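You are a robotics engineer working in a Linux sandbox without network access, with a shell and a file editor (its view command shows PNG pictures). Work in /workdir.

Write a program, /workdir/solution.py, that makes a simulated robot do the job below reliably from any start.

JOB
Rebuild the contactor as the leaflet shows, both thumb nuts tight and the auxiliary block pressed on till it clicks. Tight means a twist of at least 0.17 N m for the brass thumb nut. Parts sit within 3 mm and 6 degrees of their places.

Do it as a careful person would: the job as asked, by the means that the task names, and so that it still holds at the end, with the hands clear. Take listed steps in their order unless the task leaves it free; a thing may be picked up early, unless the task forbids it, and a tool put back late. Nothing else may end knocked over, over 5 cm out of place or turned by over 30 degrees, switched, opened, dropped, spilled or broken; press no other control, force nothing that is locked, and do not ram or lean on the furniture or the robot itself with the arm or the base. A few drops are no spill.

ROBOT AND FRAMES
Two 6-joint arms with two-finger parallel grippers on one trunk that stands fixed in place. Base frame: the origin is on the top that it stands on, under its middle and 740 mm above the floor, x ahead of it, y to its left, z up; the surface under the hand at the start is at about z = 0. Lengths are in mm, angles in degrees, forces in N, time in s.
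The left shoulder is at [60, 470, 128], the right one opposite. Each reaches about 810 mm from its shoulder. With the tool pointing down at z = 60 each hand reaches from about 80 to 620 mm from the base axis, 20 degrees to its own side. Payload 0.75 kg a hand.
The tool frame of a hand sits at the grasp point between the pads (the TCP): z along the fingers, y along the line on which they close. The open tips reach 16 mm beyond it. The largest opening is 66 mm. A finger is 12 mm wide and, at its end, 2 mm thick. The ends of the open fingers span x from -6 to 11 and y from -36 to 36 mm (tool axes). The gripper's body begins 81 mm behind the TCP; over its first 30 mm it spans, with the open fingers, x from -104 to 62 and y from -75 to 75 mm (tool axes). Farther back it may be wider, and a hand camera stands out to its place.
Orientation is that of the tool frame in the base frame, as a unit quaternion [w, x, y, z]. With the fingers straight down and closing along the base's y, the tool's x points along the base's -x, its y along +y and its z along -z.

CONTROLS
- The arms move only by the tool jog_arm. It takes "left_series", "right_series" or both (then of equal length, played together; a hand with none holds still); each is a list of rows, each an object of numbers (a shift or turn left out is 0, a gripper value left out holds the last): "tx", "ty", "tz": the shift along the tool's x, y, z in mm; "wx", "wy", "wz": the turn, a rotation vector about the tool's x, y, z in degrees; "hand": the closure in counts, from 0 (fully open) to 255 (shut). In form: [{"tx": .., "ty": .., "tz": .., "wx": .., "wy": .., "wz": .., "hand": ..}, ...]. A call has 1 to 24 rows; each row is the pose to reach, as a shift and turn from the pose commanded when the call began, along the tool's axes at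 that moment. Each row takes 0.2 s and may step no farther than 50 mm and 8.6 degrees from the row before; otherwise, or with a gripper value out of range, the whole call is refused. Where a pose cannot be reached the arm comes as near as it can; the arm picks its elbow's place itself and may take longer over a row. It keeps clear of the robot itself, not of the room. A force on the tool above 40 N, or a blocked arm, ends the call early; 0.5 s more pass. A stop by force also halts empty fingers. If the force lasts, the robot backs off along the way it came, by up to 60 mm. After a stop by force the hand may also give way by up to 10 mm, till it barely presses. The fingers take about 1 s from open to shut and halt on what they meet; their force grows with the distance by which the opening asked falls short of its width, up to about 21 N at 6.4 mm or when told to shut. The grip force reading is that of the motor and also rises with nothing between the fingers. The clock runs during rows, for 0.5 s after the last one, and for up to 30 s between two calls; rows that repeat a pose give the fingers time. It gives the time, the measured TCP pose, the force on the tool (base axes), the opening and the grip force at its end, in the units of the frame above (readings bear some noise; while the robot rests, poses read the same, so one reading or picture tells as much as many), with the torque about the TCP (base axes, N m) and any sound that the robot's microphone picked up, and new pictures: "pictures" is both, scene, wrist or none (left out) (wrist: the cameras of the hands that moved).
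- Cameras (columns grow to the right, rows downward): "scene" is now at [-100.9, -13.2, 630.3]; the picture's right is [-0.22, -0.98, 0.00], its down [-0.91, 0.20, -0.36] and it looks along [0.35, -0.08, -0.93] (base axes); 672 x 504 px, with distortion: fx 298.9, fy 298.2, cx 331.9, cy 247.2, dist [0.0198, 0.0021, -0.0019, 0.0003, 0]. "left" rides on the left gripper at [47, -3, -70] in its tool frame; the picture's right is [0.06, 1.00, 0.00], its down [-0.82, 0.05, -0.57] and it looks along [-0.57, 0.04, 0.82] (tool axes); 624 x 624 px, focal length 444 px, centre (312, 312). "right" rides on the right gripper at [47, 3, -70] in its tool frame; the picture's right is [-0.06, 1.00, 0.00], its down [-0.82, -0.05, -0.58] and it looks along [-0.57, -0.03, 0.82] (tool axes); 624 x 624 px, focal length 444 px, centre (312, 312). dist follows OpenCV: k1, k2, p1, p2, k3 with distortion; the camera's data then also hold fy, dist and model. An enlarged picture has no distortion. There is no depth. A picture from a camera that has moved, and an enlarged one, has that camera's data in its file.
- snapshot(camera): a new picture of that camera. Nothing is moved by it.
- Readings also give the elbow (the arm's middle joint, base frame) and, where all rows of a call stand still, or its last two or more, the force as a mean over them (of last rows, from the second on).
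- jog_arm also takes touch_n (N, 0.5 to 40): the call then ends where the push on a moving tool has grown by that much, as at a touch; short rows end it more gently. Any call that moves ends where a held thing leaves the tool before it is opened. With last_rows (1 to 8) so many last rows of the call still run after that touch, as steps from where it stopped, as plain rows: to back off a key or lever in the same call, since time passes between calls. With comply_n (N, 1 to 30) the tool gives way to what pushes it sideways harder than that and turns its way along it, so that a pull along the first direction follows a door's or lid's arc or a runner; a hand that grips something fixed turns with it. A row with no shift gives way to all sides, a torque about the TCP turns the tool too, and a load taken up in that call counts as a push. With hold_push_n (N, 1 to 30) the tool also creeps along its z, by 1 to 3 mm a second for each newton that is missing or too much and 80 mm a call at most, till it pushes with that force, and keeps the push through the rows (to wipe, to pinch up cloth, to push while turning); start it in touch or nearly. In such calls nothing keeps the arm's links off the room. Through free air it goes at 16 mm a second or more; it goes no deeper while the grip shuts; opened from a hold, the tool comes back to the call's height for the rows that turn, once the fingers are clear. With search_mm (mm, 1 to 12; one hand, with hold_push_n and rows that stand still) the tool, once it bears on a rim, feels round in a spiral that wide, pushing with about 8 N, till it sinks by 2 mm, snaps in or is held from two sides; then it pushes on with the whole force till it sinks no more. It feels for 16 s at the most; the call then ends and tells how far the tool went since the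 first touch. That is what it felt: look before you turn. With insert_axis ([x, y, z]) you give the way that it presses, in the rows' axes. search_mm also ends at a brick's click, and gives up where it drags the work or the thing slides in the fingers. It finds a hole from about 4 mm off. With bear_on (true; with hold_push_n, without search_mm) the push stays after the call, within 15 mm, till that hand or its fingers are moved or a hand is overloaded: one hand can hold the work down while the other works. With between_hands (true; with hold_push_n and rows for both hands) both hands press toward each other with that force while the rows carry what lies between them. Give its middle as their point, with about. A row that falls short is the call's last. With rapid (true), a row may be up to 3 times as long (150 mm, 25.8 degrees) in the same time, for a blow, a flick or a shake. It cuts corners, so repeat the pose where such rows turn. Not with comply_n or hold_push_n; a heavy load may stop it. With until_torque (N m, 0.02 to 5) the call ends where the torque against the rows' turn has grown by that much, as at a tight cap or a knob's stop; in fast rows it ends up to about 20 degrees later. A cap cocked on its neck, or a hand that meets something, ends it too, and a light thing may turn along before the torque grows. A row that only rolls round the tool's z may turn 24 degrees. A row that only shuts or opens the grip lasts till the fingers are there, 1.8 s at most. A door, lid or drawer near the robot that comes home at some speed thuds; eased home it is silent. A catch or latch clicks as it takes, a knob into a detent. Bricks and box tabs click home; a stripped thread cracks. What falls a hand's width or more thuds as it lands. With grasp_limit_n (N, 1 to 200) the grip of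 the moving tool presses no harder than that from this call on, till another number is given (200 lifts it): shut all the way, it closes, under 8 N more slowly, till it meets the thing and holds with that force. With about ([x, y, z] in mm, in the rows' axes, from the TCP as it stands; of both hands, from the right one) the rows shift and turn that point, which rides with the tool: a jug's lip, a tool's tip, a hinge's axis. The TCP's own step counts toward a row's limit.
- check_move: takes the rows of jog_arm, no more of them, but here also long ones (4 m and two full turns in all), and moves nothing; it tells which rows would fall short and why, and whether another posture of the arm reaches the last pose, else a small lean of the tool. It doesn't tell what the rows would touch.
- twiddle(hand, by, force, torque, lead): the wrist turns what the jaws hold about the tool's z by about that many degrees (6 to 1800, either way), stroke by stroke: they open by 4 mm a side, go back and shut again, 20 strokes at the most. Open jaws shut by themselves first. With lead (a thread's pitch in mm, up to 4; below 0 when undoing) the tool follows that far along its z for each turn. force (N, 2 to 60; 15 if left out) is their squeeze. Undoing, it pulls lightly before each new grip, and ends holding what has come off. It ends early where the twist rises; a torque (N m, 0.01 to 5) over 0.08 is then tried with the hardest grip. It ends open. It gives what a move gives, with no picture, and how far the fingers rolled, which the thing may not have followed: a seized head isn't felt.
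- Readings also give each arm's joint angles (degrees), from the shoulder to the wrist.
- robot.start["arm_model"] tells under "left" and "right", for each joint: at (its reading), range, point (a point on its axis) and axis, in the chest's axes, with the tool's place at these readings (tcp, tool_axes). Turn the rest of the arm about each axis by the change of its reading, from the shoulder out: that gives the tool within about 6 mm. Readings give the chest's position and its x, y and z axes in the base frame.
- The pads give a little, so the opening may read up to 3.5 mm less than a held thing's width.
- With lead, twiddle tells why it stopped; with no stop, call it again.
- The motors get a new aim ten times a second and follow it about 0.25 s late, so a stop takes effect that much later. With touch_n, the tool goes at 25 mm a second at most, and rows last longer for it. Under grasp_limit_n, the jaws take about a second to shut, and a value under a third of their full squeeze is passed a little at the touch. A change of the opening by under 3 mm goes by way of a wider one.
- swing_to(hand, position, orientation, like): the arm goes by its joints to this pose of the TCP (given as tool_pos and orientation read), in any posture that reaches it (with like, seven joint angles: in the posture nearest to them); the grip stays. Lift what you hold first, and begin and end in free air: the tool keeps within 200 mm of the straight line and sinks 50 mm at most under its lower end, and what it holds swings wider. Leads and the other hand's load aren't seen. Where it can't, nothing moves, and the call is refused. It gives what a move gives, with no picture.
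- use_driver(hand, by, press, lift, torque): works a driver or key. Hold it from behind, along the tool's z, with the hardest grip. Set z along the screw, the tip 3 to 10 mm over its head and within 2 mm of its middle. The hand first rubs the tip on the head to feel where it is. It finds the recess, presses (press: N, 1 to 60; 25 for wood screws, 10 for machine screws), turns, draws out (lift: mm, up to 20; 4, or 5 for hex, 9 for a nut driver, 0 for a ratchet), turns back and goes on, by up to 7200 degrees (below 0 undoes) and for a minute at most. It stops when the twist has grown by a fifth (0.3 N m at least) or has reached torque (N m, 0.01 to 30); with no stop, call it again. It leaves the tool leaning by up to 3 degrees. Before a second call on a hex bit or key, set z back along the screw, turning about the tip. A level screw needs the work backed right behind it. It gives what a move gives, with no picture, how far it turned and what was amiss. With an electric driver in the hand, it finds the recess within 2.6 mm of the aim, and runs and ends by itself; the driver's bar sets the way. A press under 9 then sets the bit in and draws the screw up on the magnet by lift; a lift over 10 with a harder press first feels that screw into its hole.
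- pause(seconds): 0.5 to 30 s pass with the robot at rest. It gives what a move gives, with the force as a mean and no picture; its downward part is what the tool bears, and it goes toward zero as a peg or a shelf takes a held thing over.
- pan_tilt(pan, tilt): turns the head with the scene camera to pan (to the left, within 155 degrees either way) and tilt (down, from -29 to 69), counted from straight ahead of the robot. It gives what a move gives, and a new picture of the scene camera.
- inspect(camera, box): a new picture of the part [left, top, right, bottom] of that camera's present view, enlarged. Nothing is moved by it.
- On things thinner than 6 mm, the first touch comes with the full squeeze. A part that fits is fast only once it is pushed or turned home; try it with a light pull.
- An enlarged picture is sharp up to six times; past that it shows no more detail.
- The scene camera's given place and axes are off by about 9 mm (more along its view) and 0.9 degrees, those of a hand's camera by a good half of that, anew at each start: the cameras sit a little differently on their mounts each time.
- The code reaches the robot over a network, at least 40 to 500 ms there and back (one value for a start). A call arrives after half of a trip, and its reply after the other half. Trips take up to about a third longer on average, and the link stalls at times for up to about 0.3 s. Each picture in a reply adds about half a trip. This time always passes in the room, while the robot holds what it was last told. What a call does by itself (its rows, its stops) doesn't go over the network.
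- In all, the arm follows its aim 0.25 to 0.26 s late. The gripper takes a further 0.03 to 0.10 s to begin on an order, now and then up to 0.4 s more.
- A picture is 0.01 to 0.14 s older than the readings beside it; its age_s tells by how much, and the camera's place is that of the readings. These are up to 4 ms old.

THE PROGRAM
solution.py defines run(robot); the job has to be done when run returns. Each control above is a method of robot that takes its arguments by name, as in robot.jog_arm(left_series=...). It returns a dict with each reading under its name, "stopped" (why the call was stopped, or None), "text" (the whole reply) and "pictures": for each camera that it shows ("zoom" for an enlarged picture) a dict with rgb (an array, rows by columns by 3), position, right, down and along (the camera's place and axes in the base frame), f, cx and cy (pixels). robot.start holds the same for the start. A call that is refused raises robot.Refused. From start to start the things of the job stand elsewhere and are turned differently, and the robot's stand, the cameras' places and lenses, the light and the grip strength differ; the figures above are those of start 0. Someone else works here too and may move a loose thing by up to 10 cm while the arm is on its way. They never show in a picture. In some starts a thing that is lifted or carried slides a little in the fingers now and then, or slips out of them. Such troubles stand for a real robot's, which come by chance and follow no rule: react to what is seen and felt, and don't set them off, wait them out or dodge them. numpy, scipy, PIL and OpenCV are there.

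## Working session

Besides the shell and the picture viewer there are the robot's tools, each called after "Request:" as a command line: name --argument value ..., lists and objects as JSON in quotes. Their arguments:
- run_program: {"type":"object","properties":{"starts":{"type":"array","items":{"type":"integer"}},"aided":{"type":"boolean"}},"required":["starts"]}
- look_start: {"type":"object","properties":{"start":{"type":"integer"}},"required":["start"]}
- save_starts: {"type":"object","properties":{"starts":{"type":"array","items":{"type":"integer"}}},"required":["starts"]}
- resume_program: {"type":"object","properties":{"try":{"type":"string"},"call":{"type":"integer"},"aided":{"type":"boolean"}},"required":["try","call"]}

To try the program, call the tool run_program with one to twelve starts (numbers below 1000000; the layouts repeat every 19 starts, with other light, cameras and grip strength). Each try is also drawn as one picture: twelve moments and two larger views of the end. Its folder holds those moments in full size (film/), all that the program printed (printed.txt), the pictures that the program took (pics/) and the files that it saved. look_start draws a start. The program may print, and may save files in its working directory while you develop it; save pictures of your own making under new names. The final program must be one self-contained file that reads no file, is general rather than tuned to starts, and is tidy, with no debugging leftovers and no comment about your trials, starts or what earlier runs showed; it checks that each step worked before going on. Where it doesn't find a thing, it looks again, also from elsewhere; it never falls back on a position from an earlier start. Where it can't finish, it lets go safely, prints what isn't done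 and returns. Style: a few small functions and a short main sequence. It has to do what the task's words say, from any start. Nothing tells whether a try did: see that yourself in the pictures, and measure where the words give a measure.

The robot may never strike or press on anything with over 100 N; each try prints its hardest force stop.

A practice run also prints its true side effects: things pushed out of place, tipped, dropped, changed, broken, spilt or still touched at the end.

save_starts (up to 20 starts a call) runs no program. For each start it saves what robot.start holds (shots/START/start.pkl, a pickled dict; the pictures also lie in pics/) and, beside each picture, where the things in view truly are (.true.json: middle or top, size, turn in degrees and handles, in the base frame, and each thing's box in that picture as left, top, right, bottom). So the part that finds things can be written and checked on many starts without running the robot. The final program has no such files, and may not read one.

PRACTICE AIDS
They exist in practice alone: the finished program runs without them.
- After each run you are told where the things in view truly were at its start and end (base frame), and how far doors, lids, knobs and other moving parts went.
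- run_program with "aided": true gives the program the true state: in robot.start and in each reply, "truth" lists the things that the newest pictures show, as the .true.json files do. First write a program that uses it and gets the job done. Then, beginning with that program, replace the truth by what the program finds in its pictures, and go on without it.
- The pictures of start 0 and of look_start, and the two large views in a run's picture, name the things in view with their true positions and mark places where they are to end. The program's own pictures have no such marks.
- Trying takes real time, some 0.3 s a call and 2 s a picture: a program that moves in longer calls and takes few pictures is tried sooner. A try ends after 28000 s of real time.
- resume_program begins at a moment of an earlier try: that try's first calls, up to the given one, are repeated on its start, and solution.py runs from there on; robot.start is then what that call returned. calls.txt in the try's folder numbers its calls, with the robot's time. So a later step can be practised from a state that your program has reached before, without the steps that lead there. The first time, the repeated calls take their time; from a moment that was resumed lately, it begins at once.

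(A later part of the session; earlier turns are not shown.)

```bash
cd /workdir; cat dev/p6_job.py dev/p7_run.py
```

```text
# ---------------------------------------------------------------- the job

# How a part is held: the fingertips' height over its foot (below 0: till they touch the board),
# its width between the pads, and the hand's turn against it.
GRIPS = dict(base=(0, 0, 0), core=(17, 13.9, 90), coil=(8, 48, 0), armature=(18.5, 12.9, 0), deck=(-1.5, 55.6, 0),
             bridge=(-1.5, 33.9, 0), hood=(5, 43, 0), nut=(7.5, 23, 0), block=(10, 41.4, 0))
# Where it is put: the part that guides it, the height of its foot, how far it slides on, and the push in N.
SEATS = dict(core=("base", 13, 6.5, 10), coil=("core", 25, 24, 10), armature=("base", 53, 16.5, 10),
             deck=("base", 70, 43, 10), bridge=("armature", 85.6, 8.7, 6), hood=("base", 80, 33, 10),
             nut=("base", 107.3, 5.7, 5), block=("hood", 102.2, 5.5, 14))
# The leaflet's steps: each part and its place along the contactor.
STEPS = ([("core", 0), ("coil", 0), ("armature", 0), ("deck", 0)] + [("bridge", x) for x in POSTS] + [("hood", 0)]
         + [("nut", x) for x in STUDS] + [("block", 0)])
# The ways in which a fallen part may lie, as its turn and its tip.
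UPRIGHT, ON_END, ON_FACE, UPSIDE_DOWN = (0, 0), (0, -90), (90, -90), (0, 180)
LIES = dict(core=[ON_FACE], armature=[ON_FACE], bridge=[ON_END], nut=[ON_END, UPSIDE_DOWN],
            coil=[ON_END, ON_FACE, UPSIDE_DOWN], block=[ON_END, ON_FACE, UPSIDE_DOWN])
NECKS = dict(core=(26, 13.9), armature=(26, 8.9))  # the height and width at which a long part is held when fallen
SMALL = ("bridge", "nut", "block")
NUT_SEAT, NUT_PITCH, TIGHT, STROKE = 102.2, 0.8, 0.17, 190
DEPTHS = [pose((0, 0, z)) for z in (-8, -4, 4, 8)]  # jumps for a fit whose height is in doubt
PERCHES = [pose((0, 0, z), (0, turn, 0)) for z in (0, 4, 8) for turn in (-5, 0, 5)]  # and for a part stuck over its seat
TRIES = [(0, 0), (0, 0), (1.2, 0), (-1.2, 0), (0, 1.2), (0, -1.2)]  # where beside its seat a part is aimed
LOOKOUTS = [(x, y, 5) for x in (60, 150, 240) for y in (-300, -150, 0, 150, 300) if np.hypot(x, y) > 130]


class Part:
    def __init__(self, kind, T, lie=UPRIGHT):
        self.kind, self.clicked, self.lost = kind, False, False
        self.lay(T, lie)

    def lay(self, T, lie):
        self.pose, self.lie, self.shape, self.aside = T, lie, SHAPES[self.kind], 0
        self.tips, self.width, self.turn = GRIPS[self.kind]
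        self.round = self.kind == "nut" and lie != ON_END
        if lie != UPRIGHT:
            middle, self.shape = self.shape.middle[2], self.shape.tipped(*lie)
            neck, self.width = NECKS.get(self.kind, (middle, 2 * self.shape.high[1]))
            self.tips, self.aside, self.turn = self.shape.middle[2] - 7, middle - neck, 0

    def hold(self, lean=0, flip=np.eye(4)):
        """The pose, in the part's frame, of a tool that holds it."""
        height = max(self.tips, -1.5 + 11 * abs(np.sin(np.radians(lean))))
        tips = pose((self.aside, 0, height), (0, 0, self.turn)) @ flip @ DOWN
        return tips @ pose(turn=(0, lean, 0)) @ pose((-2.5, 0, -FINGER_TIP))

    def flips(self):
        """The turns about its axis after which it is held or seated just as well."""
        return [pose(turn=(0, 0, turn)) for turn in range(0, 360, 10 if self.round else 180)]

    def guises(self):
        """Copies of the part in each way that it may lie, with the turns that make it look different."""
        for lie in [UPRIGHT] + LIES.get(self.kind, []):
            guise = Part(self.kind, self.pose, lie)
            yield guise, [0] if guise.round else range(0, 360 if lie[1] == -90 else 180, 12)


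def strain(arm, part, T):
    """How ill a pose of the tool suits the arm: the elbow far back, the arm stretched, or the wrist rolled far."""
    wrist = arm.to_wrist(T)
    roll = abs(wrap(yaw_of(T) - (180 if part.turn else yaw_to(T[:3, 3], arm.points[0]))))
    return (max(200 - norm(wrist[:2]), 0) + 2 * max(norm(wrist) - EASY_REACH, 0)
            + roll * (0.15 if part.round and roll < 130 else 2))


def within_reach(T):
    """Whether a hand can go over a place and keep clear of the head's mast and the leaflet."""
    return norm(T[:2, 3]) > 90 and T[0, 3] < 310


def group(parts):
    return [(part.shape, inv(parts[0].pose) @ part.pose) for part in parts]


def bodies_in(view, parts):
    return [(part.shape, inv(view.eye) @ part.pose) for part in parts]


def find(view, parts, sigma, others=(), jumps=()):
    """Fits parts that belong together. Gives the first one's pose in the camera's frame, its covariance
    and the quality of the fit."""
    prior = inv(view.eye) @ parts[0].pose
    over = adjoint(inv(prior))
    doubt = spread(sigma) + over @ view.doubt @ over.T
    turns = np.sqrt(doubt[5, 5]) * np.array([-1, 0, 1]) if doubt[5, 5] > 4 else [0]
    starts = [prior @ pose(turn=(0, 0, turn)) for turn in turns]
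    others = view.hidden + bodies_in(view, [part for part in others if part not in parts])
    return track(view, group(parts), prior, doubt, others, jumps, starts)


def sightings(view, part, places, others):
    """Where a part shows around these places, however it lies: (score, pose), best first."""
    return distinct([hit for guise, turns in part.guises() for hit in
                     search(view, group([guise]), places, turns, bodies_in(view, others))], 3)


def make_out(view, part, others):
    """Tells how a part lies that has been sighted: the lie that accounts for the most edges wins.
    False if none of them is convincing."""
    fits, bodies = [], bodies_in(view, others)
    for guise, turns in part.guises():
        for turn in range(0, max(turns) + 1, 90):
            guise.pose = part.pose @ pose(turn=(0, 0, turn))
            T, _, quality = find(view, [guise], [5, 5, 4, 6, 6, 5], others, DEPTHS)
            count = Outline(view, group([guise]), T, view.hidden + bodies).weight.sum()
            score = quality * tint_match(view, [(guise.shape, T)], view.hidden + bodies)
            fits.append((count * (quality - 0.4), score, view.eye @ T, guise.lie))
    note("lies", [(round(a), round(b, 2), d, round(tilt_of(c))) for a, b, c, d in sorted(fits, key=lambda fit: -fit[0])[:3]])
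    _, score, T, lie = max(fits, key=lambda fit: fit[0])
    if score < (0.45 if part.kind in SMALL else 0.52) or T[2, 3] < -4:
        return False
    part.lay(T if tilt_of(T) > 7 else level(T), lie)
    return True


class Job:
    def __init__(self, robot):
        self.robot = robot
        self.arms = [Arm(robot, side) for side in ("left", "right")]
        self.base, self.built, self.loose, self.overview = None, [], [], None

    def nearest_arm(self, T):
        return min(self.arms, key=lambda arm: norm(arm.points[0, :2] - T[:2, 3]))

    def all_but(self, part):
        return [other for other in self.built + self.loose if other is not part]

    # Seeing

    def survey(self):
        """Finds the contactor's base and the loose parts from the head, with the arms out of the way."""
        for arm in self.arms:
            arm.move(shifted(arm.pose, (220 - arm.pose[0, 3], 0, max(240 - arm.pose[2, 3], 0))))
            arm.go_home()
        wanted = ["base"] + [kind for kind, _ in STEPS]
        for pan in PANS:
            view = self.overview = overview(self.robot, pan)
            for kind in dict.fromkeys(wanted):
                hits = search(view, [(SHAPES[kind], np.eye(4))], TABLE, [0] if kind == "nut" else range(0, 180, 12),
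                              bodies_in(view, self.loose))
                note("search", kind, [(round(float(score), 2), six(T)[[0, 1, 2, 5]]) for score, T in hits[:4]])
                for _, T in [hit for hit in hits if hit[0] > 0.48][:wanted.count(kind)]:
                    self.loose.append(Part(kind, T))
                    wanted.remove(kind)
            if not wanted:
                break
        if "base" in wanted:
            raise Trouble("the contactor's base was not found")
        self.base = next(part for part in self.loose if part.kind == "base")
        self.base.pose[2, 3] = 0
        self.loose.remove(self.base)
        self.built.append(self.base)
        for arm in self.arms:
            arm.spots = [part.pose[:2, 3] for part in self.loose
                         if part.kind not in SMALL and self.nearest_arm(part.pose) is arm]
        for kind in wanted:
            self.loose.append(Part(kind, np.eye(4)))
            self.loose[-1].lost = True

    def find_contactor(self):
        """Looks from the head whether the contactor has been moved."""
        self.overview = overview(self.robot, 0)
        for score, T in search(self.overview, group(self.built), TABLE, range(0, 180, 12))[:1]:
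            note("search base", score, inv(self.base.pose) @ T)
            change = inv(self.base.pose) @ T
            change = pose((*change[:2, 3], 0), (0, 0, wrap(yaw_of(change), 180)))
            if score > 0.48 and norm(six(change)) > 6:
                self.move_contactor(change)

    def move_contactor(self, change):
        change = self.base.pose @ change @ inv(self.base.pose)
        for part in self.built:
            part.pose = change @ part.pose

    def see_contactor(self, arm, view, others=()):
        """Sets the arm's pose right by where its camera sees the contactor. What the arm's errors
        can't account for is put down to the base having slid."""
        T, cov, quality = find(view, self.built, [3, 3, 0.01, 0.01, 0.01, 1.8], others)
        if quality < 0.4:
            raise Trouble("the contactor is not where it was")
        prior = inv(view.eye) @ self.base.pose
        miss, over = six(inv(prior) @ T), adjoint(inv(prior))
        doubt, slid = over @ view.doubt @ over.T + cov, spread([0.3, 0.3, 0, 0, 0, 0.15])
        note("chi", miss @ np.linalg.solve(doubt + slid, miss))
        if miss @ np.linalg.solve(doubt + slid, miss) > 25:
            slid *= 400
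        slide = slid @ np.linalg.solve(doubt + slid, miss)
        self.move_contactor(pose(slide[:3], slide[3:]))
        arm.learn(view, self.base.pose @ inv(T), adjoint(T) @ cov @ adjoint(T).T)

    def see_held(self, arm, view):
        """Measures how the part lies in the fingers, between which it may slide and swing."""
        part, pads = arm.held, inv(arm.load) @ pose((0, 0, FINGER_TIP - 5))
        doubt = adjoint(pads) @ spread([1.5, 1, 2.5, 1.5, 3, 1.5]) @ adjoint(pads).T
        jumps = [pads @ pose((0, 0, z), (0, turn, 0)) @ inv(pads) for z in (-1.5, 1.5, 4) for turn in (-12, -6, -2, 2, 6, 12)]
        T, _, quality = track(view, group([part]), inv(arm.mount) @ arm.load, doubt, view.hidden, jumps)
        if quality > 0.25:
            arm.load = arm.mount @ T
        part.pose = arm.pose @ arm.load
        note("load", arm.opening, arm.load @ arm.hold)

    def see_part(self, view, part, sigma, jumps=()):
        T, _, quality = find(view, [part], sigma, self.built + self.loose, jumps)
        if quality < 0.33:
            raise Trouble(f"the {part.kind} is not where it was")
        part.pose = view.eye @ T

    def get_bearings(self, arm):
        """Looks at the contactor from a few sides, which shows how far the arm's readings are off."""
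        T = pose(self.base.pose[:3, 3], (0, 0, yaw_to(self.base.pose[:3, 3], arm.points[0])))
        for shift, turn in (((55, 0, 185), 0), ((30, 40, 165), 25), ((30, -40, 150), -25)):
            arm.move(T @ pose(shift, (0, 0, turn)) @ DOWN)
            self.see_contactor(arm, arm.look())
        arm.go_home()
        note("errors", arm.errors)

    # Picking and placing

    def seat_of(self, kind, along):
        """The pose in which a part is put down, in the base's frame."""
        guide, height, *_ = SEATS[kind]
        guide = inv(self.base.pose) @ next(part.pose for part in self.built if part.kind == guide)
        return level(guide) @ pose((along * np.sign(guide[0, 0]), 0, height - guide[2, 3]))

    def crowding(self, T):
        """How deep the hand's body would be in the room that the contactor and the head's mast take."""
        body = carry(T, HAND_BODY)
        near = carry(inv(self.base.pose), body)
        return max(0, ((75, 48, CLEAR) - np.c_[abs(near[:, :2]), near[:, 2]]).min(1).max(), 45 - norm(body[:, :2]).min())

    def best_hold(self, arm, part, seat=None):
        """The hold that suits the arm best, both at the part and over the seat that it is meant for."""
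        target = part.pose if seat is None else self.base.pose @ seat
        targets = [raised(target, CLEAR - target[2, 3]) @ flip for flip in part.flips()[::4 if part.round else 1]]

        def cost(lean, flip):
            hold = part.hold(lean, flip)
            return (abs(lean) + strain(arm, part, part.pose @ hold) + 20 * self.crowding(part.pose @ hold)
                    + min(strain(arm, part, T @ hold) for T in targets))

        leans = [0] if part.turn else range(-15, 21, 5)
        way = min([(lean, flip) for lean in leans for flip in part.flips()], key=lambda way: cost(*way))
        note("lean", way[0])
        return part.hold(*way)

    def travel(self, arm, goal):
        """Goes to a pose, and over the top of the contactor if that is near the way."""
        way = np.linspace(arm.pose[:2, 3], goal[:2, 3], 20)
        if norm(way - self.base.pose[:2, 3]).min() < 120:
            arm.rise(CLEAR + 40)
            if goal[2, 3] < CLEAR + 30:
                arm.move(raised(goal, CLEAR + 40 - goal[2, 3]))
        arm.move(goal)

    def pick(self, arm, part, hold):
        self.travel(arm, arm.off_foot(raised(part.pose @ hold, 55)))
        self.see_part(arm.look(), part, [5, 5, 5, 0.2, 0.2, 2.5], DEPTHS)
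        arm.settle(arm.off_foot(raised(part.pose @ hold, part.shape.high[2] - part.tips + 12)))
        self.see_part(arm.look(), part, [0.5, 0.5, 0.5, 0.2, 0.2, 1])
        arm.grip(part.width + 12)
        goal = arm.off_foot(part.pose @ hold, margin=3)
        if not arm.sink(goal, within=3):
            arm.relax()
        note("grip", inv(arm.pose) @ part.pose @ hold, arm.force, apart(goal, part.pose @ hold))
        if arm.pose[2, 3] > goal[2, 3] + 5:
            raise Trouble(f"the fingers did not get down beside the {part.kind}")
        arm.grip(0)
        if apart(goal, part.pose @ hold) > 3:  # it is only nipped at its edge: draw it out and take it anew
            arm.move(shifted(arm.pose, 25 * arm.outward(goal) + (0, 0, 2)), 30)
            part.pose = shifted(part.pose, 25 * arm.outward(goal) * (arm.opening > part.width / 2))
            self.let_go(arm, 60)
            raise Trouble(f"the {part.kind} lay too near the arm's foot")
        if abs(arm.opening - part.width) > 2.5:
            raise Trouble(f"the {part.kind} is not between the fingers")
        arm.held, arm.hold, arm.held_width, arm.picked_at = part, hold, arm.opening, part.pose
        arm.load = inv(arm.pose) @ part.pose
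        arm.load[1, 3] = 0
        arm.draw_up(12)
        arm.move(arm.off_foot(raised(arm.pose, 38)), 60)
        self.see_held(arm, arm.look())

    def put_down(self, arm, spot, tipped=np.eye(4)):
        """Lowers the held part onto a free spot of a board till it touches, and lets go."""
        part = arm.held
        ways = part.flips() if part.lie[1] != -90 and tilt_of(tipped) < 45 else [tipped]
        goal = min([spot @ way @ inv(arm.load) for way in ways], key=lambda T: strain(arm, part, T))
        goal = raised(goal, spot[2, 3] - carry(goal @ arm.load, part.shape.corners)[:, 2].min())
        self.travel(arm, raised(goal, 25))
        arm.sink(raised(goal, -15))
        arm.relax()
        self.let_go(arm, 60)
        part.pose = spot

    def let_go(self, arm, height=CLEAR + 25):
        if arm.shut:
            arm.grip(arm.opening + 10)
        arm.move(raised(arm.pose, 25), 40)
        arm.rise(height, 80)
        arm.grip(FULL_OPENING)

    def check_aim(self, arm, contactor=True):
        view = arm.look()
        self.see_held(arm, view)
        if contactor:
            self.see_contactor(arm, view, [arm.held])
        arm.held.pose = arm.pose @ arm.load

    def take_aim(self, arm):
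        """Checks the aim, and that the part is still held well enough to be put in."""
        self.check_aim(arm)
        slip = six(inv(pose((0, 0, FINGER_TIP))) @ arm.load @ arm.hold @ pose((0, 0, FINGER_TIP)))
        if abs(slip[0]) > 5 or slip[2] > 5.5 or abs(slip[4]) > 9:
            raise Trouble(f"the {arm.held.kind} has slid in the fingers")

    def place(self, arm, part, seat):
        """Brings the held part over the contactor and lowers it onto its seat, in the base's frame."""
        (*_, slide, push), top = SEATS[part.kind], CLEAR - seat[2, 3]
        blind = part.kind in ("deck", "hood")  # they hide the contactor from the camera when right over it
        seat = min([seat @ flip for flip in part.flips()],
                   key=lambda way: strain(arm, part, raised(self.base.pose @ way @ inv(arm.load), top)))

        def at(height, aside=(0, 0)):
            return self.base.pose @ seat @ pose((*aside, height)) @ inv(arm.load)

        self.travel(arm, shifted(at(top + 5), (0, 150 * arm.sign, 0)))
        for aside in TRIES:
            lookouts = [at(top, (0, y)) for y in ((-55, 55) if blind else (0,))]
            arm.settle(min(lookouts, key=lambda T: norm(arm.to_wrist(T))))
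            self.take_aim(arm)
            if blind:
                arm.settle(at(top))
            elif top > slide + 20:
                arm.sink(at(slide + 12))
                self.take_aim(arm)
            part.clicked = False
            arm.sink(at(slide + 4, aside), within=0.6)
            if arm.sink(at(slide - 3.5, aside), push, play=0.3, patience=3):
                arm.sink(at(-3, aside), push, play=1, patience=2)
                if part.kind == "block" and not part.clicked:
                    arm.sink(at(-5, aside), 2 * push, play=1, patience=3)
            self.check_aim(arm, not blind)
            note("seen", inv(self.base.pose @ seat) @ part.pose)
            down = (inv(self.base.pose @ seat) @ part.pose)[2, 3] < min(slide - 2.5, 5)
            if part.clicked if part.kind == "block" else down:
                return
            arm.draw_up(12)
            arm.rise(at(top)[2, 3], 60)
        raise Trouble(f"the {part.kind} would not go in")

    def is_seated(self, arm, part, seat):
        """Looks whether the part shows on its seat."""
        depth = np.clip((inv(self.base.pose @ seat) @ part.pose)[2, 3], -5 * part.round, 0)
        trial = Part(part.kind, raised(self.base.pose @ seat, depth))
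        view = arm.look()
        self.see_contactor(arm, view, [trial])
        T, _, quality = find(view, [trial], [1.5, 1.5, 2, 1.5, 1.5, 1.5], self.built, PERCHES)
        miss = inv(self.base.pose @ seat) @ view.eye @ T
        note("seated", quality, miss)
        rise, tilt = (3, 6) if part.kind in SMALL else (2, 3.5)
        if quality < 0.45 or norm(miss[:2, 3]) > 3 or miss[2, 3] > rise or tilt_of(miss) > tilt:
            return False
        part.lay(self.base.pose @ seat @ level(raised(miss, depth - miss[2, 3])), UPRIGHT)
        return part.clicked or part.kind != "block"

    def fit(self, part, along):
        """Puts a part on its seat, from wherever it has got to."""
        if part in self.built:
            self.built.remove(part)
            self.loose.append(part)
        seat, lost, part.lost = self.seat_of(part.kind, along), part.lost, True
        near = apart(part.pose, self.base.pose) < 100
        if not (lost and near and self.is_seated(self.hover(self.base.pose @ seat), part, seat)):
            if lost:
                self.find_again(part)
            for _ in range(4):
                if part.lie != UPRIGHT:
                    self.turn_over(part)
            arm = self.take_turn(part.pose)
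            self.pick(arm, part, self.best_hold(arm, part, seat))
            self.place(arm, part, seat)
            self.let_go(arm)
            if not self.is_seated(arm, part, seat):
                raise Trouble(f"the {part.kind} is not on its seat")
        self.loose.remove(part)
        self.built.append(part)
        if part.kind == "nut":
            self.tighten(self.take_turn(part.pose), part)

    def take_turn(self, T):
        """Gives the arm that is nearest to a pose, once the other one is out of the way."""
        arm = self.nearest_arm(T)
        for other in self.arms:
            if other is not arm:
                other.go_home()
        return arm

    # Getting over mishaps

    def insist(self, step, *arguments):
        """Tries a step till it works. After a mishap the hands back off and the head has a new look."""
        for attempt in range(10):
            try:
                if attempt:
                    self.back_off()
                    self.find_contactor()
                return step(*arguments)
            except Trouble as trouble:
                print(f"Mishap: {trouble}.")
                _tr(self.robot, "mishap", *[getattr(part, "kind", "base") for part in arguments[:1]])
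        raise Trouble("too many mishaps")

    def back_off(self):
        """Puts down what the hands hold and parks them."""
        for arm in self.arms:
            if arm.held:
                part, spot = arm.held, arm.picked_at
                arm.move(raised(arm.pose, 15), 20)
                self.put_down(arm, self.bench(arm, part) if part.kind in SMALL or spot[2, 3] > 20 else level(spot))
            elif not arm.is_home():
                self.let_go(arm, CLEAR + 40)
            arm.go_home()

    def hover(self, T):
        """Brings the nearest hand over a pose, for a look. Gives its arm."""
        arm = self.take_turn(T)
        height = max(T[2, 3] + 80, CLEAR + 35 if apart(T, self.base.pose) < 130 else 0)
        lean = np.clip((200 - norm(T[:2, 3] - arm.points[0, :2])) / 3.5, 0, 25)
        over = pose((*T[:2, 3], height), (0, 0, yaw_to(T[:3, 3], arm.points[0]))) @ DOWN @ pose(turn=(0, lean, 0))
        self.travel(arm, arm.off_foot(over))
        return arm

    def examine(self, part, T, wide=False):
        """Has a close look at a place. True if the part is there, and then it is known how it lies."""
        view, others = self.hover(T).look(), self.all_but(part)
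        _keep(self, view, part, T)
        steps = (-80, 0, 80) if wide else (0,)
        for score, sighted in sightings(view, part, [T[:3, 3] + (x, y, 0) for x in steps for y in steps], others)[:1]:
            note("sighted", score, sighted)
            if score > 0.4 and apart(sighted, T) > 40:
                return wide and within_reach(sighted) and self.examine(part, sighted)
            part.pose = sighted
            return score > 0.3 and make_out(view, part, others)
        return False

    def find_again(self, part):
        """Looks for a part: on the contactor if it was there, then from the head, then all over from the hands."""
        last = part.pose
        hits = sightings(self.overview, part, TABLE, self.all_but(part))
        note("from the head", [(round(float(score), 2), six(T)[[0, 1, 2, 5]]) for score, T in hits])
        places = [(T, False) for score, T in hits if score > 0.35 and within_reach(T)]
        if apart(last, self.base.pose) < 100:
            top = max(other.pose[2, 3] + (other is not self.base) * other.shape.high[2] for other in self.built)
            places[:0] = [(last, False), (raised(last, top - last[2, 3]), False)]
        places += [(T, True) for T in sorted(map(pose, LOOKOUTS), key=lambda T: apart(T, last))]
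        if not any(self.examine(part, *place) for place in places):
            part.pose = last
            raise Trouble(f"the {part.kind} is nowhere to be seen")

    def bench(self, arm, part):
        """A free spot on the arm's board, turned so that the hand has room to lean along its x."""
        others = [other for other in self.loose if other is not part]
        middle = np.mean(arm.spots, 0)

        def cost(T):
            return (sum(300 * (apart(T, other.pose) < 55) for other in others) + norm(T[:2, 3] - middle)
                    + sum(100 * (apart(T @ pose((-135, 0, 0)), other.pose) < 60) for other in others))

        return min([pose((*spot, 10), (0, 0, yaw_to(spot, arm.points[0]) + turn * arm.sign))
                    for spot in [middle, *arm.spots] for turn in (90, -90)], key=cost)

    def turn_over(self, part):
        """Takes a fallen part to a free spot and tips it there by a quarter turn, toward upright."""
        arm = self.take_turn(part.pose)
        bench = self.bench(arm, part)
        if apart(part.pose, bench) > 20 or abs(wrap(yaw_of(part.pose) - yaw_of(bench))) > 25:
            self.pick(arm, part, self.best_hold(arm, part))
            self.put_down(arm, bench)
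        self.pick(arm, part, part.hold(33))
        self.put_down(arm, level(arm.picked_at), part.hold(-47) @ arm.load)
        if not self.examine(part, part.pose):
            raise Trouble(f"the {part.kind} has rolled off")

    # Tightening

    def over_nut(self, arm, nut, tips):
        """The tool's pose at the start of a stroke, with the fingertips so far over the nut's foot."""
        yaw = yaw_to(nut.pose[:3, 3], arm.points[0]) + 65 * arm.sign + STROKE / 2
        return pose(nut.pose[:3, 3], (0, 0, yaw)) @ pose((-0.3, 0, tips + FINGER_TIP)) @ DOWN

    def see_nut(self, arm, nut):
        """Gives the height of the nut's foot."""
        view = arm.look()
        self.see_contactor(arm, view)
        self.see_part(view, nut, [0.5, 0.5, 1, 0.1, 0.1, 0.01])
        nut.pose = level(nut.pose)
        note("nut", inv(self.base.pose) @ nut.pose, inv(self.over_nut(arm, nut, 5)) @ arm.pose, arm.slack)
        return nut.pose[2, 3]

    def straddle(self, arm, nut):
        """Brings the open fingers around the nut's head, close enough to its axis to turn it."""
        for _ in range(5):
            miss = (inv(arm.pose) @ self.over_nut(arm, nut, 5))[:3, 3]
            if abs(miss[0]) < 1.3 and abs(miss[1]) < 2 and abs(miss[2]) < 2.5:
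                return
            if miss[2] < -1:
                arm.draw_up(4 - miss[2])
            arm.sink(self.over_nut(arm, nut, 5), within=0.8)
            self.see_nut(arm, nut)

    def wrench(self, arm):
        """Turns the gripped nut in small steps till the pads slip. Gives the twists that it took."""
        start, twists = arm.q[5], []
        for _ in range(10):
            arm.roll(5, 3, 0)
            twists.append(-arm.twist)
        note("wrench", np.array(twists))
        arm.roll((start - arm.q[5]) * arm.roll_sign, 22, 36)
        return twists

    def tighten(self, arm, nut):
        """Runs a nut down its stud, stroke by stroke, and tightens it."""
        idle = []
        arm.grip(36)
        arm.move(shifted(self.over_nut(arm, nut, 40), (0, 120 * arm.sign, 0)))
        arm.settle(self.over_nut(arm, nut, 30))
        self.see_nut(arm, nut)
        for stroke in range(30):
            self.straddle(arm, nut)
            turned = arm.roll(STROKE, 10, 0, until_torque=0.12)
            note("rolled", turned, arm.twist, arm.opening, arm.force)
            free = turned > STROKE - 4 and abs(arm.twist) < 0.16
            idle += [-arm.twist] * int(free)
            arm.roll(-turned, 22, 36)
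            if free and stroke % 3 < 2:
                nut.pose = raised(nut.pose, -NUT_PITCH * turned / 360)
            elif self.see_nut(arm, nut) < NUT_SEAT + 1 and not free:
                self.straddle(arm, nut)
                twist = np.sort(self.wrench(arm))[-3:].mean() - np.mean(idle or 0.08)
                print(f"A nut is down, with a twist of {twist:.2f} N m.")
                if twist >= TIGHT:
                    break
        else:
            raise Trouble("a nut did not get tight")
        self.let_go(arm)


def run(robot):
    job, to_do = Job(robot), list(STEPS)
    try:
        job.survey()
        for arm in job.arms:
            job.insist(job.get_bearings, arm)
        for kind, along in STEPS:
            note("=====", kind, along, "%.0f" % _time.process_time())
            job.insist(job.fit, next(part for part in job.loose if part.kind == kind), along)
            to_do.pop(0)
        print("The contactor is rebuilt.")
    except Trouble as trouble:
        print(f"Given up, as {trouble}. Not fitted: {', '.join(kind for kind, _ in to_do)}.")
    try:
        job.back_off()
    except Trouble as trouble:
        print(f"The hands are not parked, as {trouble}.")
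```

```bash
cd /workdir; cat dev/p1_solid.py dev/p2_parts.py dev/p5_scene.py dev/hooks.py dev/main_dev.py dev/main_twist.py dev/show.sh /tmp/l.py
```

```text
# ---------------------------------------------------------------- shapes, made of convex solids

PAINT = dict(unknown=(128, 128, 128), mat=(105, 150, 115), wood=(215, 185, 130), black=(28, 27, 25),
             plate=(160, 158, 150), steel=(140, 138, 128), iron=(135, 135, 128), copper=(185, 100, 45),
             silver=(215, 212, 205), beige=(160, 155, 128), tape=(140, 105, 25), brass=(185, 140, 50),
             red=(170, 45, 40), brown=(135, 88, 68), grey=(175, 175, 165), white=(195, 190, 175),
             blue=(70, 100, 180), hole=(45, 38, 28), finger=(28, 28, 25), veil=(28, 28, 25))
PAINT_NO = {name: k for k, name in enumerate(PAINT)}
DARK = [PAINT_NO["black"], PAINT_NO["finger"]]
CHROMA = np.float32([1, 1.5, 1.5])


def lab(rgb):
    return cv2.cvtColor(np.asarray(rgb, np.float32) / 255, cv2.COLOR_RGB2Lab) * CHROMA


PAINT_LAB = lab([list(PAINT.values())])[0]


def loft(low, high, paint, traced=True):
    """A convex solid between two anticlockwise rings; only traced solids give edges to look for."""
    return np.array(low, float), np.array(high, float), PAINT_NO[paint], traced


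def prism(ring, z, paint, traced=True):
    return loft(*[np.c_[ring, np.full(len(ring), height)] for height in z], paint, traced)


def rounded(size, corner):
    signs, angles = ((1, 1), (-1, 1), (-1, -1), (1, -1)), (0, 30, 60, 90) if corner else (0,)
    turns = [(sign, np.radians(90 * k + t)) for k, sign in enumerate(signs) for t in angles]
    return np.array([(np.array(size) / 2 - corner) * sign + corner * np.array([np.cos(t), np.sin(t)])
                     for sign, t in turns])


def box(size, z, paint, at=(0, 0), corner=0, traced=True):
    return prism(rounded(size, corner) + at, z, paint, traced)


def disc(width, z, paint, at=(0, 0), sides=16, traced=True):
    t = np.arange(sides) * 2 * np.pi / sides
    return prism(at + np.c_[np.cos(t), np.sin(t)] * width / (1 + np.cos(np.pi / sides)), z, paint, traced)


def frame(size, window, z, paint, corner=0, traced=True):
    """A box with a rectangular window through it."""
    (a, _), (c, d), ring = size, window, rounded(size, corner)
    side = np.vstack([ring[:len(ring) // 2], [(-a / 2, d / 2), (a / 2, d / 2)]])
    return ([prism(s * side, z, paint, traced) for s in (-1, 1)]
            + [box(((a - c) / 2, d), z, paint, (s * (a + c) / 4, 0), traced=traced) for s in (-1, 1)])


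def pairs(x, y=0):
    return sorted({(a * x, b * y) for a in (-1, 1) for b in (-1, 1)})


class Shape:
    """Corners, face planes and edges of a list of solids, put at a pose."""

    def __init__(self, solids, T=np.eye(4), trace_all=False):
        corners, planes, edges, paints, self.spans, self.solids = [], [], [], [], [], solids
        v = f = 0
        for low, high, paint, traced in solids:
            n = len(low)
            i, j = np.arange(n), (np.arange(n) + 1) % n
            normals = np.vstack([unit(np.cross(low[j] - low, high - low)), [0, 0, -1], [0, 0, 1]])
            normals, low, high = normals @ T[:3, :3].T, carry(T, low), carry(T, high)
            planes.append(np.c_[normals, (normals * np.vstack([low, low[:1], high[:1]])).sum(1)])
            corners.append(np.vstack([low, high]))
            paints += [paint] * (n + 2)
            if traced or trace_all:
                edges += [np.c_[v + i, v + j, f + i, np.full(n, f + n)],
                          np.c_[v + n + i, v + n + j, f + i, np.full(n, f + n + 1)],
                          np.c_[v + j, v + n + j, f + i, f + j]]
            self.spans.append((v, f, f + n + 2))
            v, f = v + 2 * n, f + n + 2
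        self.corners, self.planes = np.vstack(corners), np.vstack(planes)
        self.edges, self.paints = np.vstack(edges), np.array(paints)
        self.sharp = (self.planes[self.edges[:, 2], :3] * self.planes[self.edges[:, 3], :3]).sum(1) < 0.7
        self.low, self.high = self.corners.min(0), self.corners.max(0)
        self.middle = (self.low + self.high) / 2

    def tipped(self, yaw, tip):
        """The same shape, turned by yaw and tipped about y, lying on the level over the origin."""
        T = pose(turn=(0, tip, 0)) @ pose(turn=(0, 0, yaw))
        turned = Shape(self.solids, T)
        return Shape(self.solids, shifted(T, -np.r_[turned.middle[:2], turned.low[2]]), trace_all=True)

# ---------------------------------------------------------------- the contactor's parts
# Each has its foot at z = 0 and its x along the contactor's length.

STUDS, POSTS = (-46, 46), (-22, 0, 22)


def base_solids():
    solids = [box((158.7, 118.9), (0, 7.3), "plate", corner=2), box((135.7, 55.6), (7.3, 7.5), "black", corner=2),
              box((110.2, 59.6), (7.3, 13), "black", corner=1)]
    solids += [disc(6.6, (7.3, 7.8), "steel", at) for at in pairs(69, 49)]
    solids += [disc(5.9, (7.5, 11.5), "silver", at) for at in pairs(62, 20)]
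    solids += [box((18.7, 55.4), (13, 53.5), "black", at) for at in pairs(46.5)]
    solids += [box((14.4, 55.4), (53.5, 69.9), "black", at) for at in pairs(48.6)]
    solids += [box((4.3, 22), (53.5, 69.9), "black", at) for at in pairs(39.3, 16.7)]
    return solids + [disc(4.95, (69.9, 113), "steel", (x, 0)) for x in STUDS]


def core_solids():
    solids = [box((65.8, 17.9), (0, 12), "iron"), box((13.9, 17.9), (12, 36), "iron")]
    solids += [box((8.9, 17.9), (12, 36), "iron", at) for at in pairs(28.45)]
    return solids + [box((2.4, 17.92), (35.5, 36.02), "copper", at) for at in pairs(28.45)]


def coil_solids():
    flange, window, lining = (45.05, 48.05), (15.25, 19.2), (17.2, 21.2)
    return (frame(flange, window, (0, 1.2), "beige", 2.5) + frame(flange, window, (20.5, 21.7), "beige", 2.5)
            + frame((42.7, 46), lining, (1.2, 20.5), "tape", 5) + frame(lining, window, (1.2, 20.5), "beige")
            + [disc(4.8, (21.7, 22.9), "brass", (15 * s, 18 * s)) for s in (-1, 1)])


def armature_solids():
    solids = [box((66, 17.75), (0, 9.5), "iron"), box((67.9, 22), (9.5, 15.75), "red", corner=0.8)]
    solids += [box((7, 9.9), (0.9, 15.3), "red", at) for at in pairs(37.45)]
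    solids += [box((8.9, 12.9), (15.75, 32.25), "red", (x, 0)) for x in POSTS]
    return solids + [box((3.95, 7.9), (32.25, 41.3), "red", (x, 0)) for x in POSTS]


def deck_solids():
    solids = frame((111, 55.6), (55.2, 15.2), (0, 9.85), "brown", 2)
    solids += [disc(5.9, (9, 9.87), "hole", (x, 0)) for x in STUDS]
    for x, side in [(x, side) for x in POSTS for side in (-1, 1)]:
        solids += [box((7.85, 7.85), (9.85, 11.8), "copper", (x, 13.55 * side)),
                   disc(5.6, (11.8, 11.95), "silver", (x, 13.55 * side)),
                   disc(4.7, (9.85, 12.2), "silver", (x, 24.9 * side))]
    return solids


def bridge_solids():
    return (frame((10.75, 33.85), (5.05, 9.15), (0, 8.7), "copper", 1.2)
            + [disc(6.3, (8.7, 8.8), "silver", at) for at in pairs(0, 12.55)])


def hood_solids():
    solids = [box((112, 43), (0, 21.25), "grey", corner=1.5)] + frame((28.6, 20.4), (24.5, 15.1), (21.25, 27.7), "grey")
    solids += [disc(6, (20, 21.27), "hole", (x, 0)) for x in STUDS]
    return solids + [box((1.5, 43.04), (4.5, 21.1), "hole", (x + k, 0)) for x in POSTS for k in (-4, 0, 4)]


def nut_solids():
    return [disc(23.4, (4.5, 14.5), "brass", sides=32), disc(14, (0, 4.5), "brass", traced=False),
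            disc(5.4, (13.5, 14.52), "hole")]


def block_solids():
    return ([box((31.5, 41.4), (6.6, 24.75), "white", corner=1), box((31.5, 15.75), (24.75, 31.3), "black", corner=1),
             box((7, 7), (30, 31.4), "blue"), box((21, 13), (0, 6.6), "white", traced=False)]
            + [disc(5.2, (24.75, 26.35), "steel", at) for at in pairs(7.9, 14.4)])


def finger_shape(opening, paint="veil"):
    def ring(side, back, front, thickness, z):
        near, far = sorted((side * opening / 2, side * (opening / 2 + thickness)))
        return [(front, far, z), (back, far, z), (back, near, z), (front, near, z)]
    blades = [loft(ring(s, -12.9, 24.7, 19.7, -50), ring(s, -1.9, 8.3, 1.2, 16), paint) for s in (-1, 1)]
    return Shape(blades + [box((44, 60), (-62, -41), "veil", at, traced=False) for at in
                           ((5, -opening / 2 - 44), (5, opening / 2 + 44))])


SHAPES = dict(base=Shape(base_solids()), core=Shape(core_solids()), coil=Shape(coil_solids()),
              armature=Shape(armature_solids()), deck=Shape(deck_solids()), bridge=Shape(bridge_solids()),
              hood=Shape(hood_solids()), nut=Shape(nut_solids()), block=Shape(block_solids()),
              board=Shape([box((198.7, 228.9), (0, 10), "wood", corner=1.5)]))


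# ---------------------------------------------------------------- searching the table

MAST = Shape([disc(100, (0, 40), "grey", sides=48), box((200, 80), (40, 41), "veil", (-110, 0), traced=False),
              disc(300, (-1, 0), "mat", traced=False)])
PANS = (0, 20, -20)
TABLE = [(x, y, 5) for x in (-10, 130, 270) for y in range(-350, 351, 140)]


def overview(robot, pan):
    """The table as seen straight down from the head, pieced together from enlarged pictures.
    The foot of the head's mast, at the origin, shows where the camera truly is."""
    robot.pan_tilt(pan=pan, tilt=68)
    tiles = [View(robot.inspect(camera="scene", box=[left, top, left + 184, top + 138])["pictures"]["zoom"])
             for top in (128, 262) for left in (64, 244, 424)]
    eye = pose(tiles[0].told[:3, 3], (0, 0, -90)) @ DOWN
    picture = dict(rgb=np.zeros((680, 1360, 3), np.uint8), f=900, cx=680, cy=660,
                   position=eye[:3, 3], right=eye[:3, 0], down=eye[:3, 1], along=eye[:3, 2])
    lens = View(picture).lens
    for tile in tiles:
        warp = lens @ eye[:3, :3].T @ tile.told[:3, :3] @ inv(tile.lens)
        cv2.warpPerspective(cv2.GaussianBlur(tile.rgb, (0, 0), 0.5), warp, (1360, 680), picture["rgb"],
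                            cv2.INTER_LINEAR, cv2.BORDER_TRANSPARENT)
    view = View(picture)
    starts = [inv(raised(eye, z)) for z in (-24, -12, 0, 12, 24)]
    T, _, quality = locate(view, [(MAST, np.eye(4))], inv(eye), [12, 12, 12, 0.01, 0.01, 0.01], starts=starts)
    view.eye = inv(T) if quality > 0.5 else eye
    return view


def tint_match(view, bodies, others):
    """1 where the picture has the mean tint of the bodies' paints, less the more it differs,
    and 0 where other bodies stand in front of them or in their place."""
    spots = view.pixels(np.vstack([carry(T, shape.corners) for shape, T in bodies]))
    grid = np.stack(np.meshgrid(*np.linspace(spots.min(0), spots.max(0), 30).T), -1).reshape(-1, 2)
    depth, paint, _ = view.cast(grid, bodies)
    if np.mean((view.cast(grid, others)[0] < depth + 3)[paint > 0]) > 0.4:
        return 0
    seen, due = (tints[paint > 0, 1:].mean(0) for tints in (view.colours(grid), PAINT_LAB[paint]))
    return min(1, ((20 + 0.3 * norm(due)) / norm(seen - due)) ** 2)


def distinct(hits, count):
    """The best few of some (score, pose), without those that lie near a better one."""
    kept = []
    for hit in sorted(hits, key=lambda hit: -hit[0]):
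        if len(kept) < count and all(apart(hit[1], other[1]) > 15 for other in kept):
            kept.append(hit)
    return kept


def search(view, bodies, places, turns, others=()):
    """Where some bodies show that stand on the level around these places: (score, pose), best first."""
    size, seen, hits, found = norm(bodies[0][0].high - bodies[0][0].low), inv(view.eye), [], []
    for T in [pose(place, (0, 0, turn)) for place in places for turn in turns]:
        spot, eye = (seen @ T)[:3, 3], view.eye[:3, 3]
        outline = Outline(view, bodies, seen @ T, view.hidden, step=view.f / spot[2] * (2 + size / 18))
        for score, shift in outline.slide(view, seen @ T, 104, 3 + (size > 60)):
            ray = view.eye[:3, :3] @ view.rays(view.pixels(spot[None]) + shift)[0]
            hits.append((score, pose(eye + ray * (T[2, 3] - eye[2]) / ray[2], (0, 0, yaw_of(T)))))
    twins = [view.eye @ T for shape, T in others if shape.solids is bodies[0][0].solids]
    for _, T in distinct([hit for hit in hits if all(apart(hit[1], twin) > 15 for twin in twins)], 6):
        starts = [seen @ T @ pose(turn=(0, 0, turn)) for turn in (0, -6, 6, -12, 12, 84, 90, 96)[:len(turns)]]
        T, _, quality = locate(view, bodies, seen @ T, [6, 6, 6, 0.7, 0.7, 5], [*view.hidden, *others], starts)
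        if quality > 0.3:
            tint = tint_match(view, [(shape, T @ at) for shape, at in bodies], others)
            found.append((quality * tint, level(view.eye @ T)))
    return distinct(found, 6)

# ======================= development hooks
import pickle as _pk, os as _os, time as _time, sys as _sys
np.set_printoptions(suppress=True,linewidth=200,precision=2)
_N=[0]; _LOG=[]; _PIC=[0]
def note(label,*a):
    print('%4d'%_N[0],label,*[six(x) if getattr(x,'shape',None)==(4,4) else (round(x,2) if isinstance(x,float) else x) for x in a])
class _Spy:
    def __init__(s,r): s._r=r; s.start=r.start; s.Refused=r.Refused
    def __getattr__(s,n):
        f=getattr(s._r,n)
        def g(**kw):
            r=f(**kw); _N[0]+=1
            _LOG.append((n,kw,{k:v for k,v in r.items() if k not in('pictures','truth')}))
            if r.get('stopped'): note('STOPPED',n,r['stopped'])
            for l in r['text'].split('\n'):
                if not any(l.startswith(w) for w in ('taken','time','left_','right_','chest','head pan','left joints','right joints','stops so','stopped')) and n not in('inspect','pan_tilt'): note('TEXT',l[:400])
            return r
        return g
_locate=locate
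_KIND={id(s):k for k,s in SHAPES.items()}
def locate(view,bodies,prior,sigma,others=(),starts=None,keep=3):
    t0=_time.process_time()
    T,cov,q=_locate(view,bodies,prior,sigma,others,starts,keep)
    name=_KIND.get(id(bodies[0][0]),'fingers')
    if _SAVE:
        _os.makedirs('fits',exist_ok=True); _PIC[0]+=1
        if not hasattr(view,'_im'): view._im=cv2.resize((255*(view.rgb/255.)**.75).astype(np.uint8),None,fx=1.5,fy=1.5,interpolation=cv2.INTER_CUBIC); view._k=0; view._n=_N[0]
        ol=Outline(view,bodies,T,others,4)
        if len(ol.points):
            for p in (ol.project(view,T)[0]+.5)*1.5-.5: cv2.circle(view._im,(int(p[0]*16),int(p[1]*16)),12,[(0,255,255),(255,0,255),(255,255,0)][view._k%3],-1,cv2.LINE_AA,4)
        cv2.putText(view._im,'%d %s %.2f'%(view._n,name,q),(5,20+22*view._k),0,.7,(255,255,0),2); view._k+=1
        cv2.imwrite('fits/%04d%s.jpg'%(view._n,'' if _N[0] else '_%d'%_PIC[0]),view._im[...,::-1])
        _pk.dump(dict(n=view._n,name=name,bodies=[(_KIND.get(id(s)),a) for s,a in bodies],prior=prior,sigma=sigma,others=[(_KIND.get(id(s)) or s.corners,a) for s,a in others],starts=starts,T=T,q=q),open('fits/%04d_%d.pkl'%(view._n,view._k),'wb'))
    note('   fit',name,q,inv(prior)@T,'sd',np.sqrt(cov.diagonal()),'%.1fs'%(_time.process_time()-t0))
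    return T,cov,q
_SAVE=True
def _truth_parts(truth):
    out=[]
    for t in truth:
        for key,kind in (('base','base'),('core','core'),('coil','coil'),('armature','armature'),('deck','deck'),('hood','hood'),('bridge','bridge'),('nut','nut'),('auxiliary','block')):
            if key in t['name']: out.append(Part(kind,pose(t['centre'][:2]+[t['foot_top_z'][0]],(0,0,t['yaw']))))
    return out
class _P(_pk.Pickler):
    def persistent_id(s,o):
        if isinstance(o,_Spy): return 'robot'
        if isinstance(o,Shape) and id(o) in _KIND: return 'shape '+_KIND[id(o)]
        if isinstance(o,type) and o.__name__ in ('Job','Arm','Head','Part','View','Shape'): return 'class '+o.__name__
def _checkpoint(job,label):
    job._n=_N[0]; _P(open('cp_%04d.pkl'%_N[0],'wb')).dump(job); note('CHECKPOINT',label)
def _restore(robot,path):
    class U(_pk.Unpickler):
        def persistent_load(s,k): return robot if k=='robot' else SHAPES[k[6:]] if k[0]=='s' else globals()[k[6:]]
    job=U(open(path,'rb')).load(); _N[0]=job._n
    return job
def _compare(job,arm,seat):
    view=job.head.zoom(seat[:3,3],250); part=arm.held; part.pose=arm.pose@arm.load
    T,_,q=find(view,[job.base]+job.fitted,[1,1,.1,.02,.02,.5],[part]); view.eye=job.base.pose@inv(T); view.doubt*=.01
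    T,_,q=find(view,[part],[1,1,.2,.2,.2,.5],[job.base]+job.fitted)
    note('COMPARE arm',inv(seat)@part.pose,'head',inv(seat)@view.eye@T)
def _tr(robot,label,*keys):
    r=robot.snapshot(camera='scene')
    note(label,'TRUE',' | '.join('%s %d %d foot %d tilt %d yaw %d'%(t['name'].split()[-1],*t['centre'][:2],t['foot_top_z'][0],t['tilt'],t['yaw']) for t in r.get('truth',[]) if any(k in t['name'] for k in keys)))
def _keep(job,view,part,T):
    r=job.robot.snapshot(camera='scene'); tr=[t for t in r.get('truth',[]) if part.kind in t['name']]
    note('EXAMINE',part.kind,T,[(t['centre'],t['yaw'],t['tilt']) for t in tr])
    _pk.dump(dict(rgb=view.rgb,f=view.f,centre=view.centre,eye=view.eye,doubt=view.doubt,hidden=[(s.solids,a) for s,a in view.hidden],kind=part.kind,T=T,truth=tr,others=[(p.kind,p.pose,p.lie) for p in job.all_but(part)],over=(job.overview.rgb,job.overview.eye)),open('ex_%04d.pkl'%_N[0],'wb'))
_run=run
def _before(robot): pass
def run(robot):
    robot=_Spy(robot)
    try:
        _run(robot)
    finally:
        _pk.dump(_LOG,open('log.pkl','wb'))
        print(' '*2500)
_tighten=Job.tighten
def _rel(job,nut):
    tr=job.robot.snapshot(camera='scene').get('truth',[])
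    b=[t for t in tr if 'base' in t['name']]; n=[t for t in tr if 'nut' in t['name'] and norm(np.array(t['centre'][:2])-nut.pose[:2,3])<25]
    return (int(wrap(n[0]['yaw']-b[0]['yaw'])),int(b[0]['yaw']),[int(v) for v in b[0]['centre'][:2]]) if b and n else None
def _steps(job,arm,nut,label,count,step,**kw):
    start=arm.q[5]; out=[]
    for k in range(count):
        arm.roll(step,3,0,**kw); t=-arm.twist
        r=arm.read(job.robot.pause(seconds=1)); x=_rel(job,nut)
        out.append('%d:%.2f/%.2f@%s,%s'%(abs(arm.q[5]-start),t,-arm.twist,*(x[:2] if x else (None,None))))
    note(label,' '.join(out),arm.force)
    return start
def tighten(job,arm,nut):
    let_go=job.let_go; job.let_go=lambda *a:None
    try: _tighten(job,arm,nut)
    finally: del job.let_go
    note('AFTER',_rel(job,nut))
    job.straddle(arm,nut)
    if not hasattr(job,'_cal'):
        job._cal=1
        start=arm.q[5]; arm.roll(40,20,36); arm.roll(-70,6,0); note('LOOSENED',_rel(job,nut),arm.twist)
        _steps(job,arm,nut,'CAL',24,4)
        arm.roll((start-arm.q[5])*arm.roll_sign,22,36); note('AFTER CAL',_rel(job,nut))
        job.see_nut(arm,nut); job.straddle(arm,nut)
    start=arm.q[5]; arm.roll(100,5,0); note('LONG',_rel(job,nut),arm.twist); arm.roll((start-arm.q[5])*arm.roll_sign,22,36)
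    job.see_nut(arm,nut); job.straddle(arm,nut)
    start=arm.q[5]; arm.roll(60,4,0,until_torque=0.2); note('UNTIL 0.2',_rel(job,nut),arm.twist,abs(arm.q[5]-start)); arm.roll((start-arm.q[5])*arm.roll_sign,22,36)
    job.see_nut(arm,nut); job.straddle(arm,nut)
    start=arm.q[5]; arm.roll(60,4,0,until_torque=0.27); note('UNTIL 0.27',_rel(job,nut),arm.twist,abs(arm.q[5]-start)); arm.roll((start-arm.q[5])*arm.roll_sign,22,36)
    job.see_nut(arm,nut); job.straddle(arm,nut)
    try:
        arm.roll(60,20,36)
        arm.read(job.robot.twiddle(hand=arm.side,by=60,force=30,torque=0.22,lead=0.8)); arm.slack=np.zeros(6); arm.shut=False
    except job.robot.Refused as e: note('REFUSED',e)
    note('TWIDDLED',_rel(job,nut),arm.twist,arm.opening)
    arm.grip(36)
    job.let_go(arm)
Job.tighten=tighten
_run=run
def _before(robot): pass
def run(robot):
    robot=_Spy(robot)
    try:
        _run(robot)
    finally:
        _pk.dump(_LOG,open('log.pkl','wb'))
        print(' '*2500)
#!/bin/bash
# show.sh [run prefix] [from pattern]
cd /workdir; R=runs/$1; echo $R; sed -n "/${2:-.}/,\$p" $R/printed.txt | grep -v -E "${3:-sink}|^ *$" | sed -E 's/ sd \[.*//; s/ +/ /g' | cut -c1-220
import pickle,sys,numpy as np
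np.set_printoptions(suppress=True,linewidth=200,precision=2)
L=pickle.load(open(sys.argv[1]+'/log.pkl','rb'))
for n in range(int(sys.argv[2]),int(sys.argv[3])+1):
    name,kw,r=L[n-1]
    side='left' if 'left_series' in kw else 'right' if 'right_series' in kw else None
    if side:
        rows=kw[side+'_series']
        print(n,side,len(rows),np.array([rows[-1].get(k,0) for k in ('tx','ty','tz','wx','wy','wz')]),rows[-1].get('hand'),'pos',np.array(r[side+'_tool_pos']),'F',np.array(r[side+'_contact_force']),'w',r[side+'_width'],r[side+'_finger_force'],'t',r['time'])
    else: print(n,name)
```

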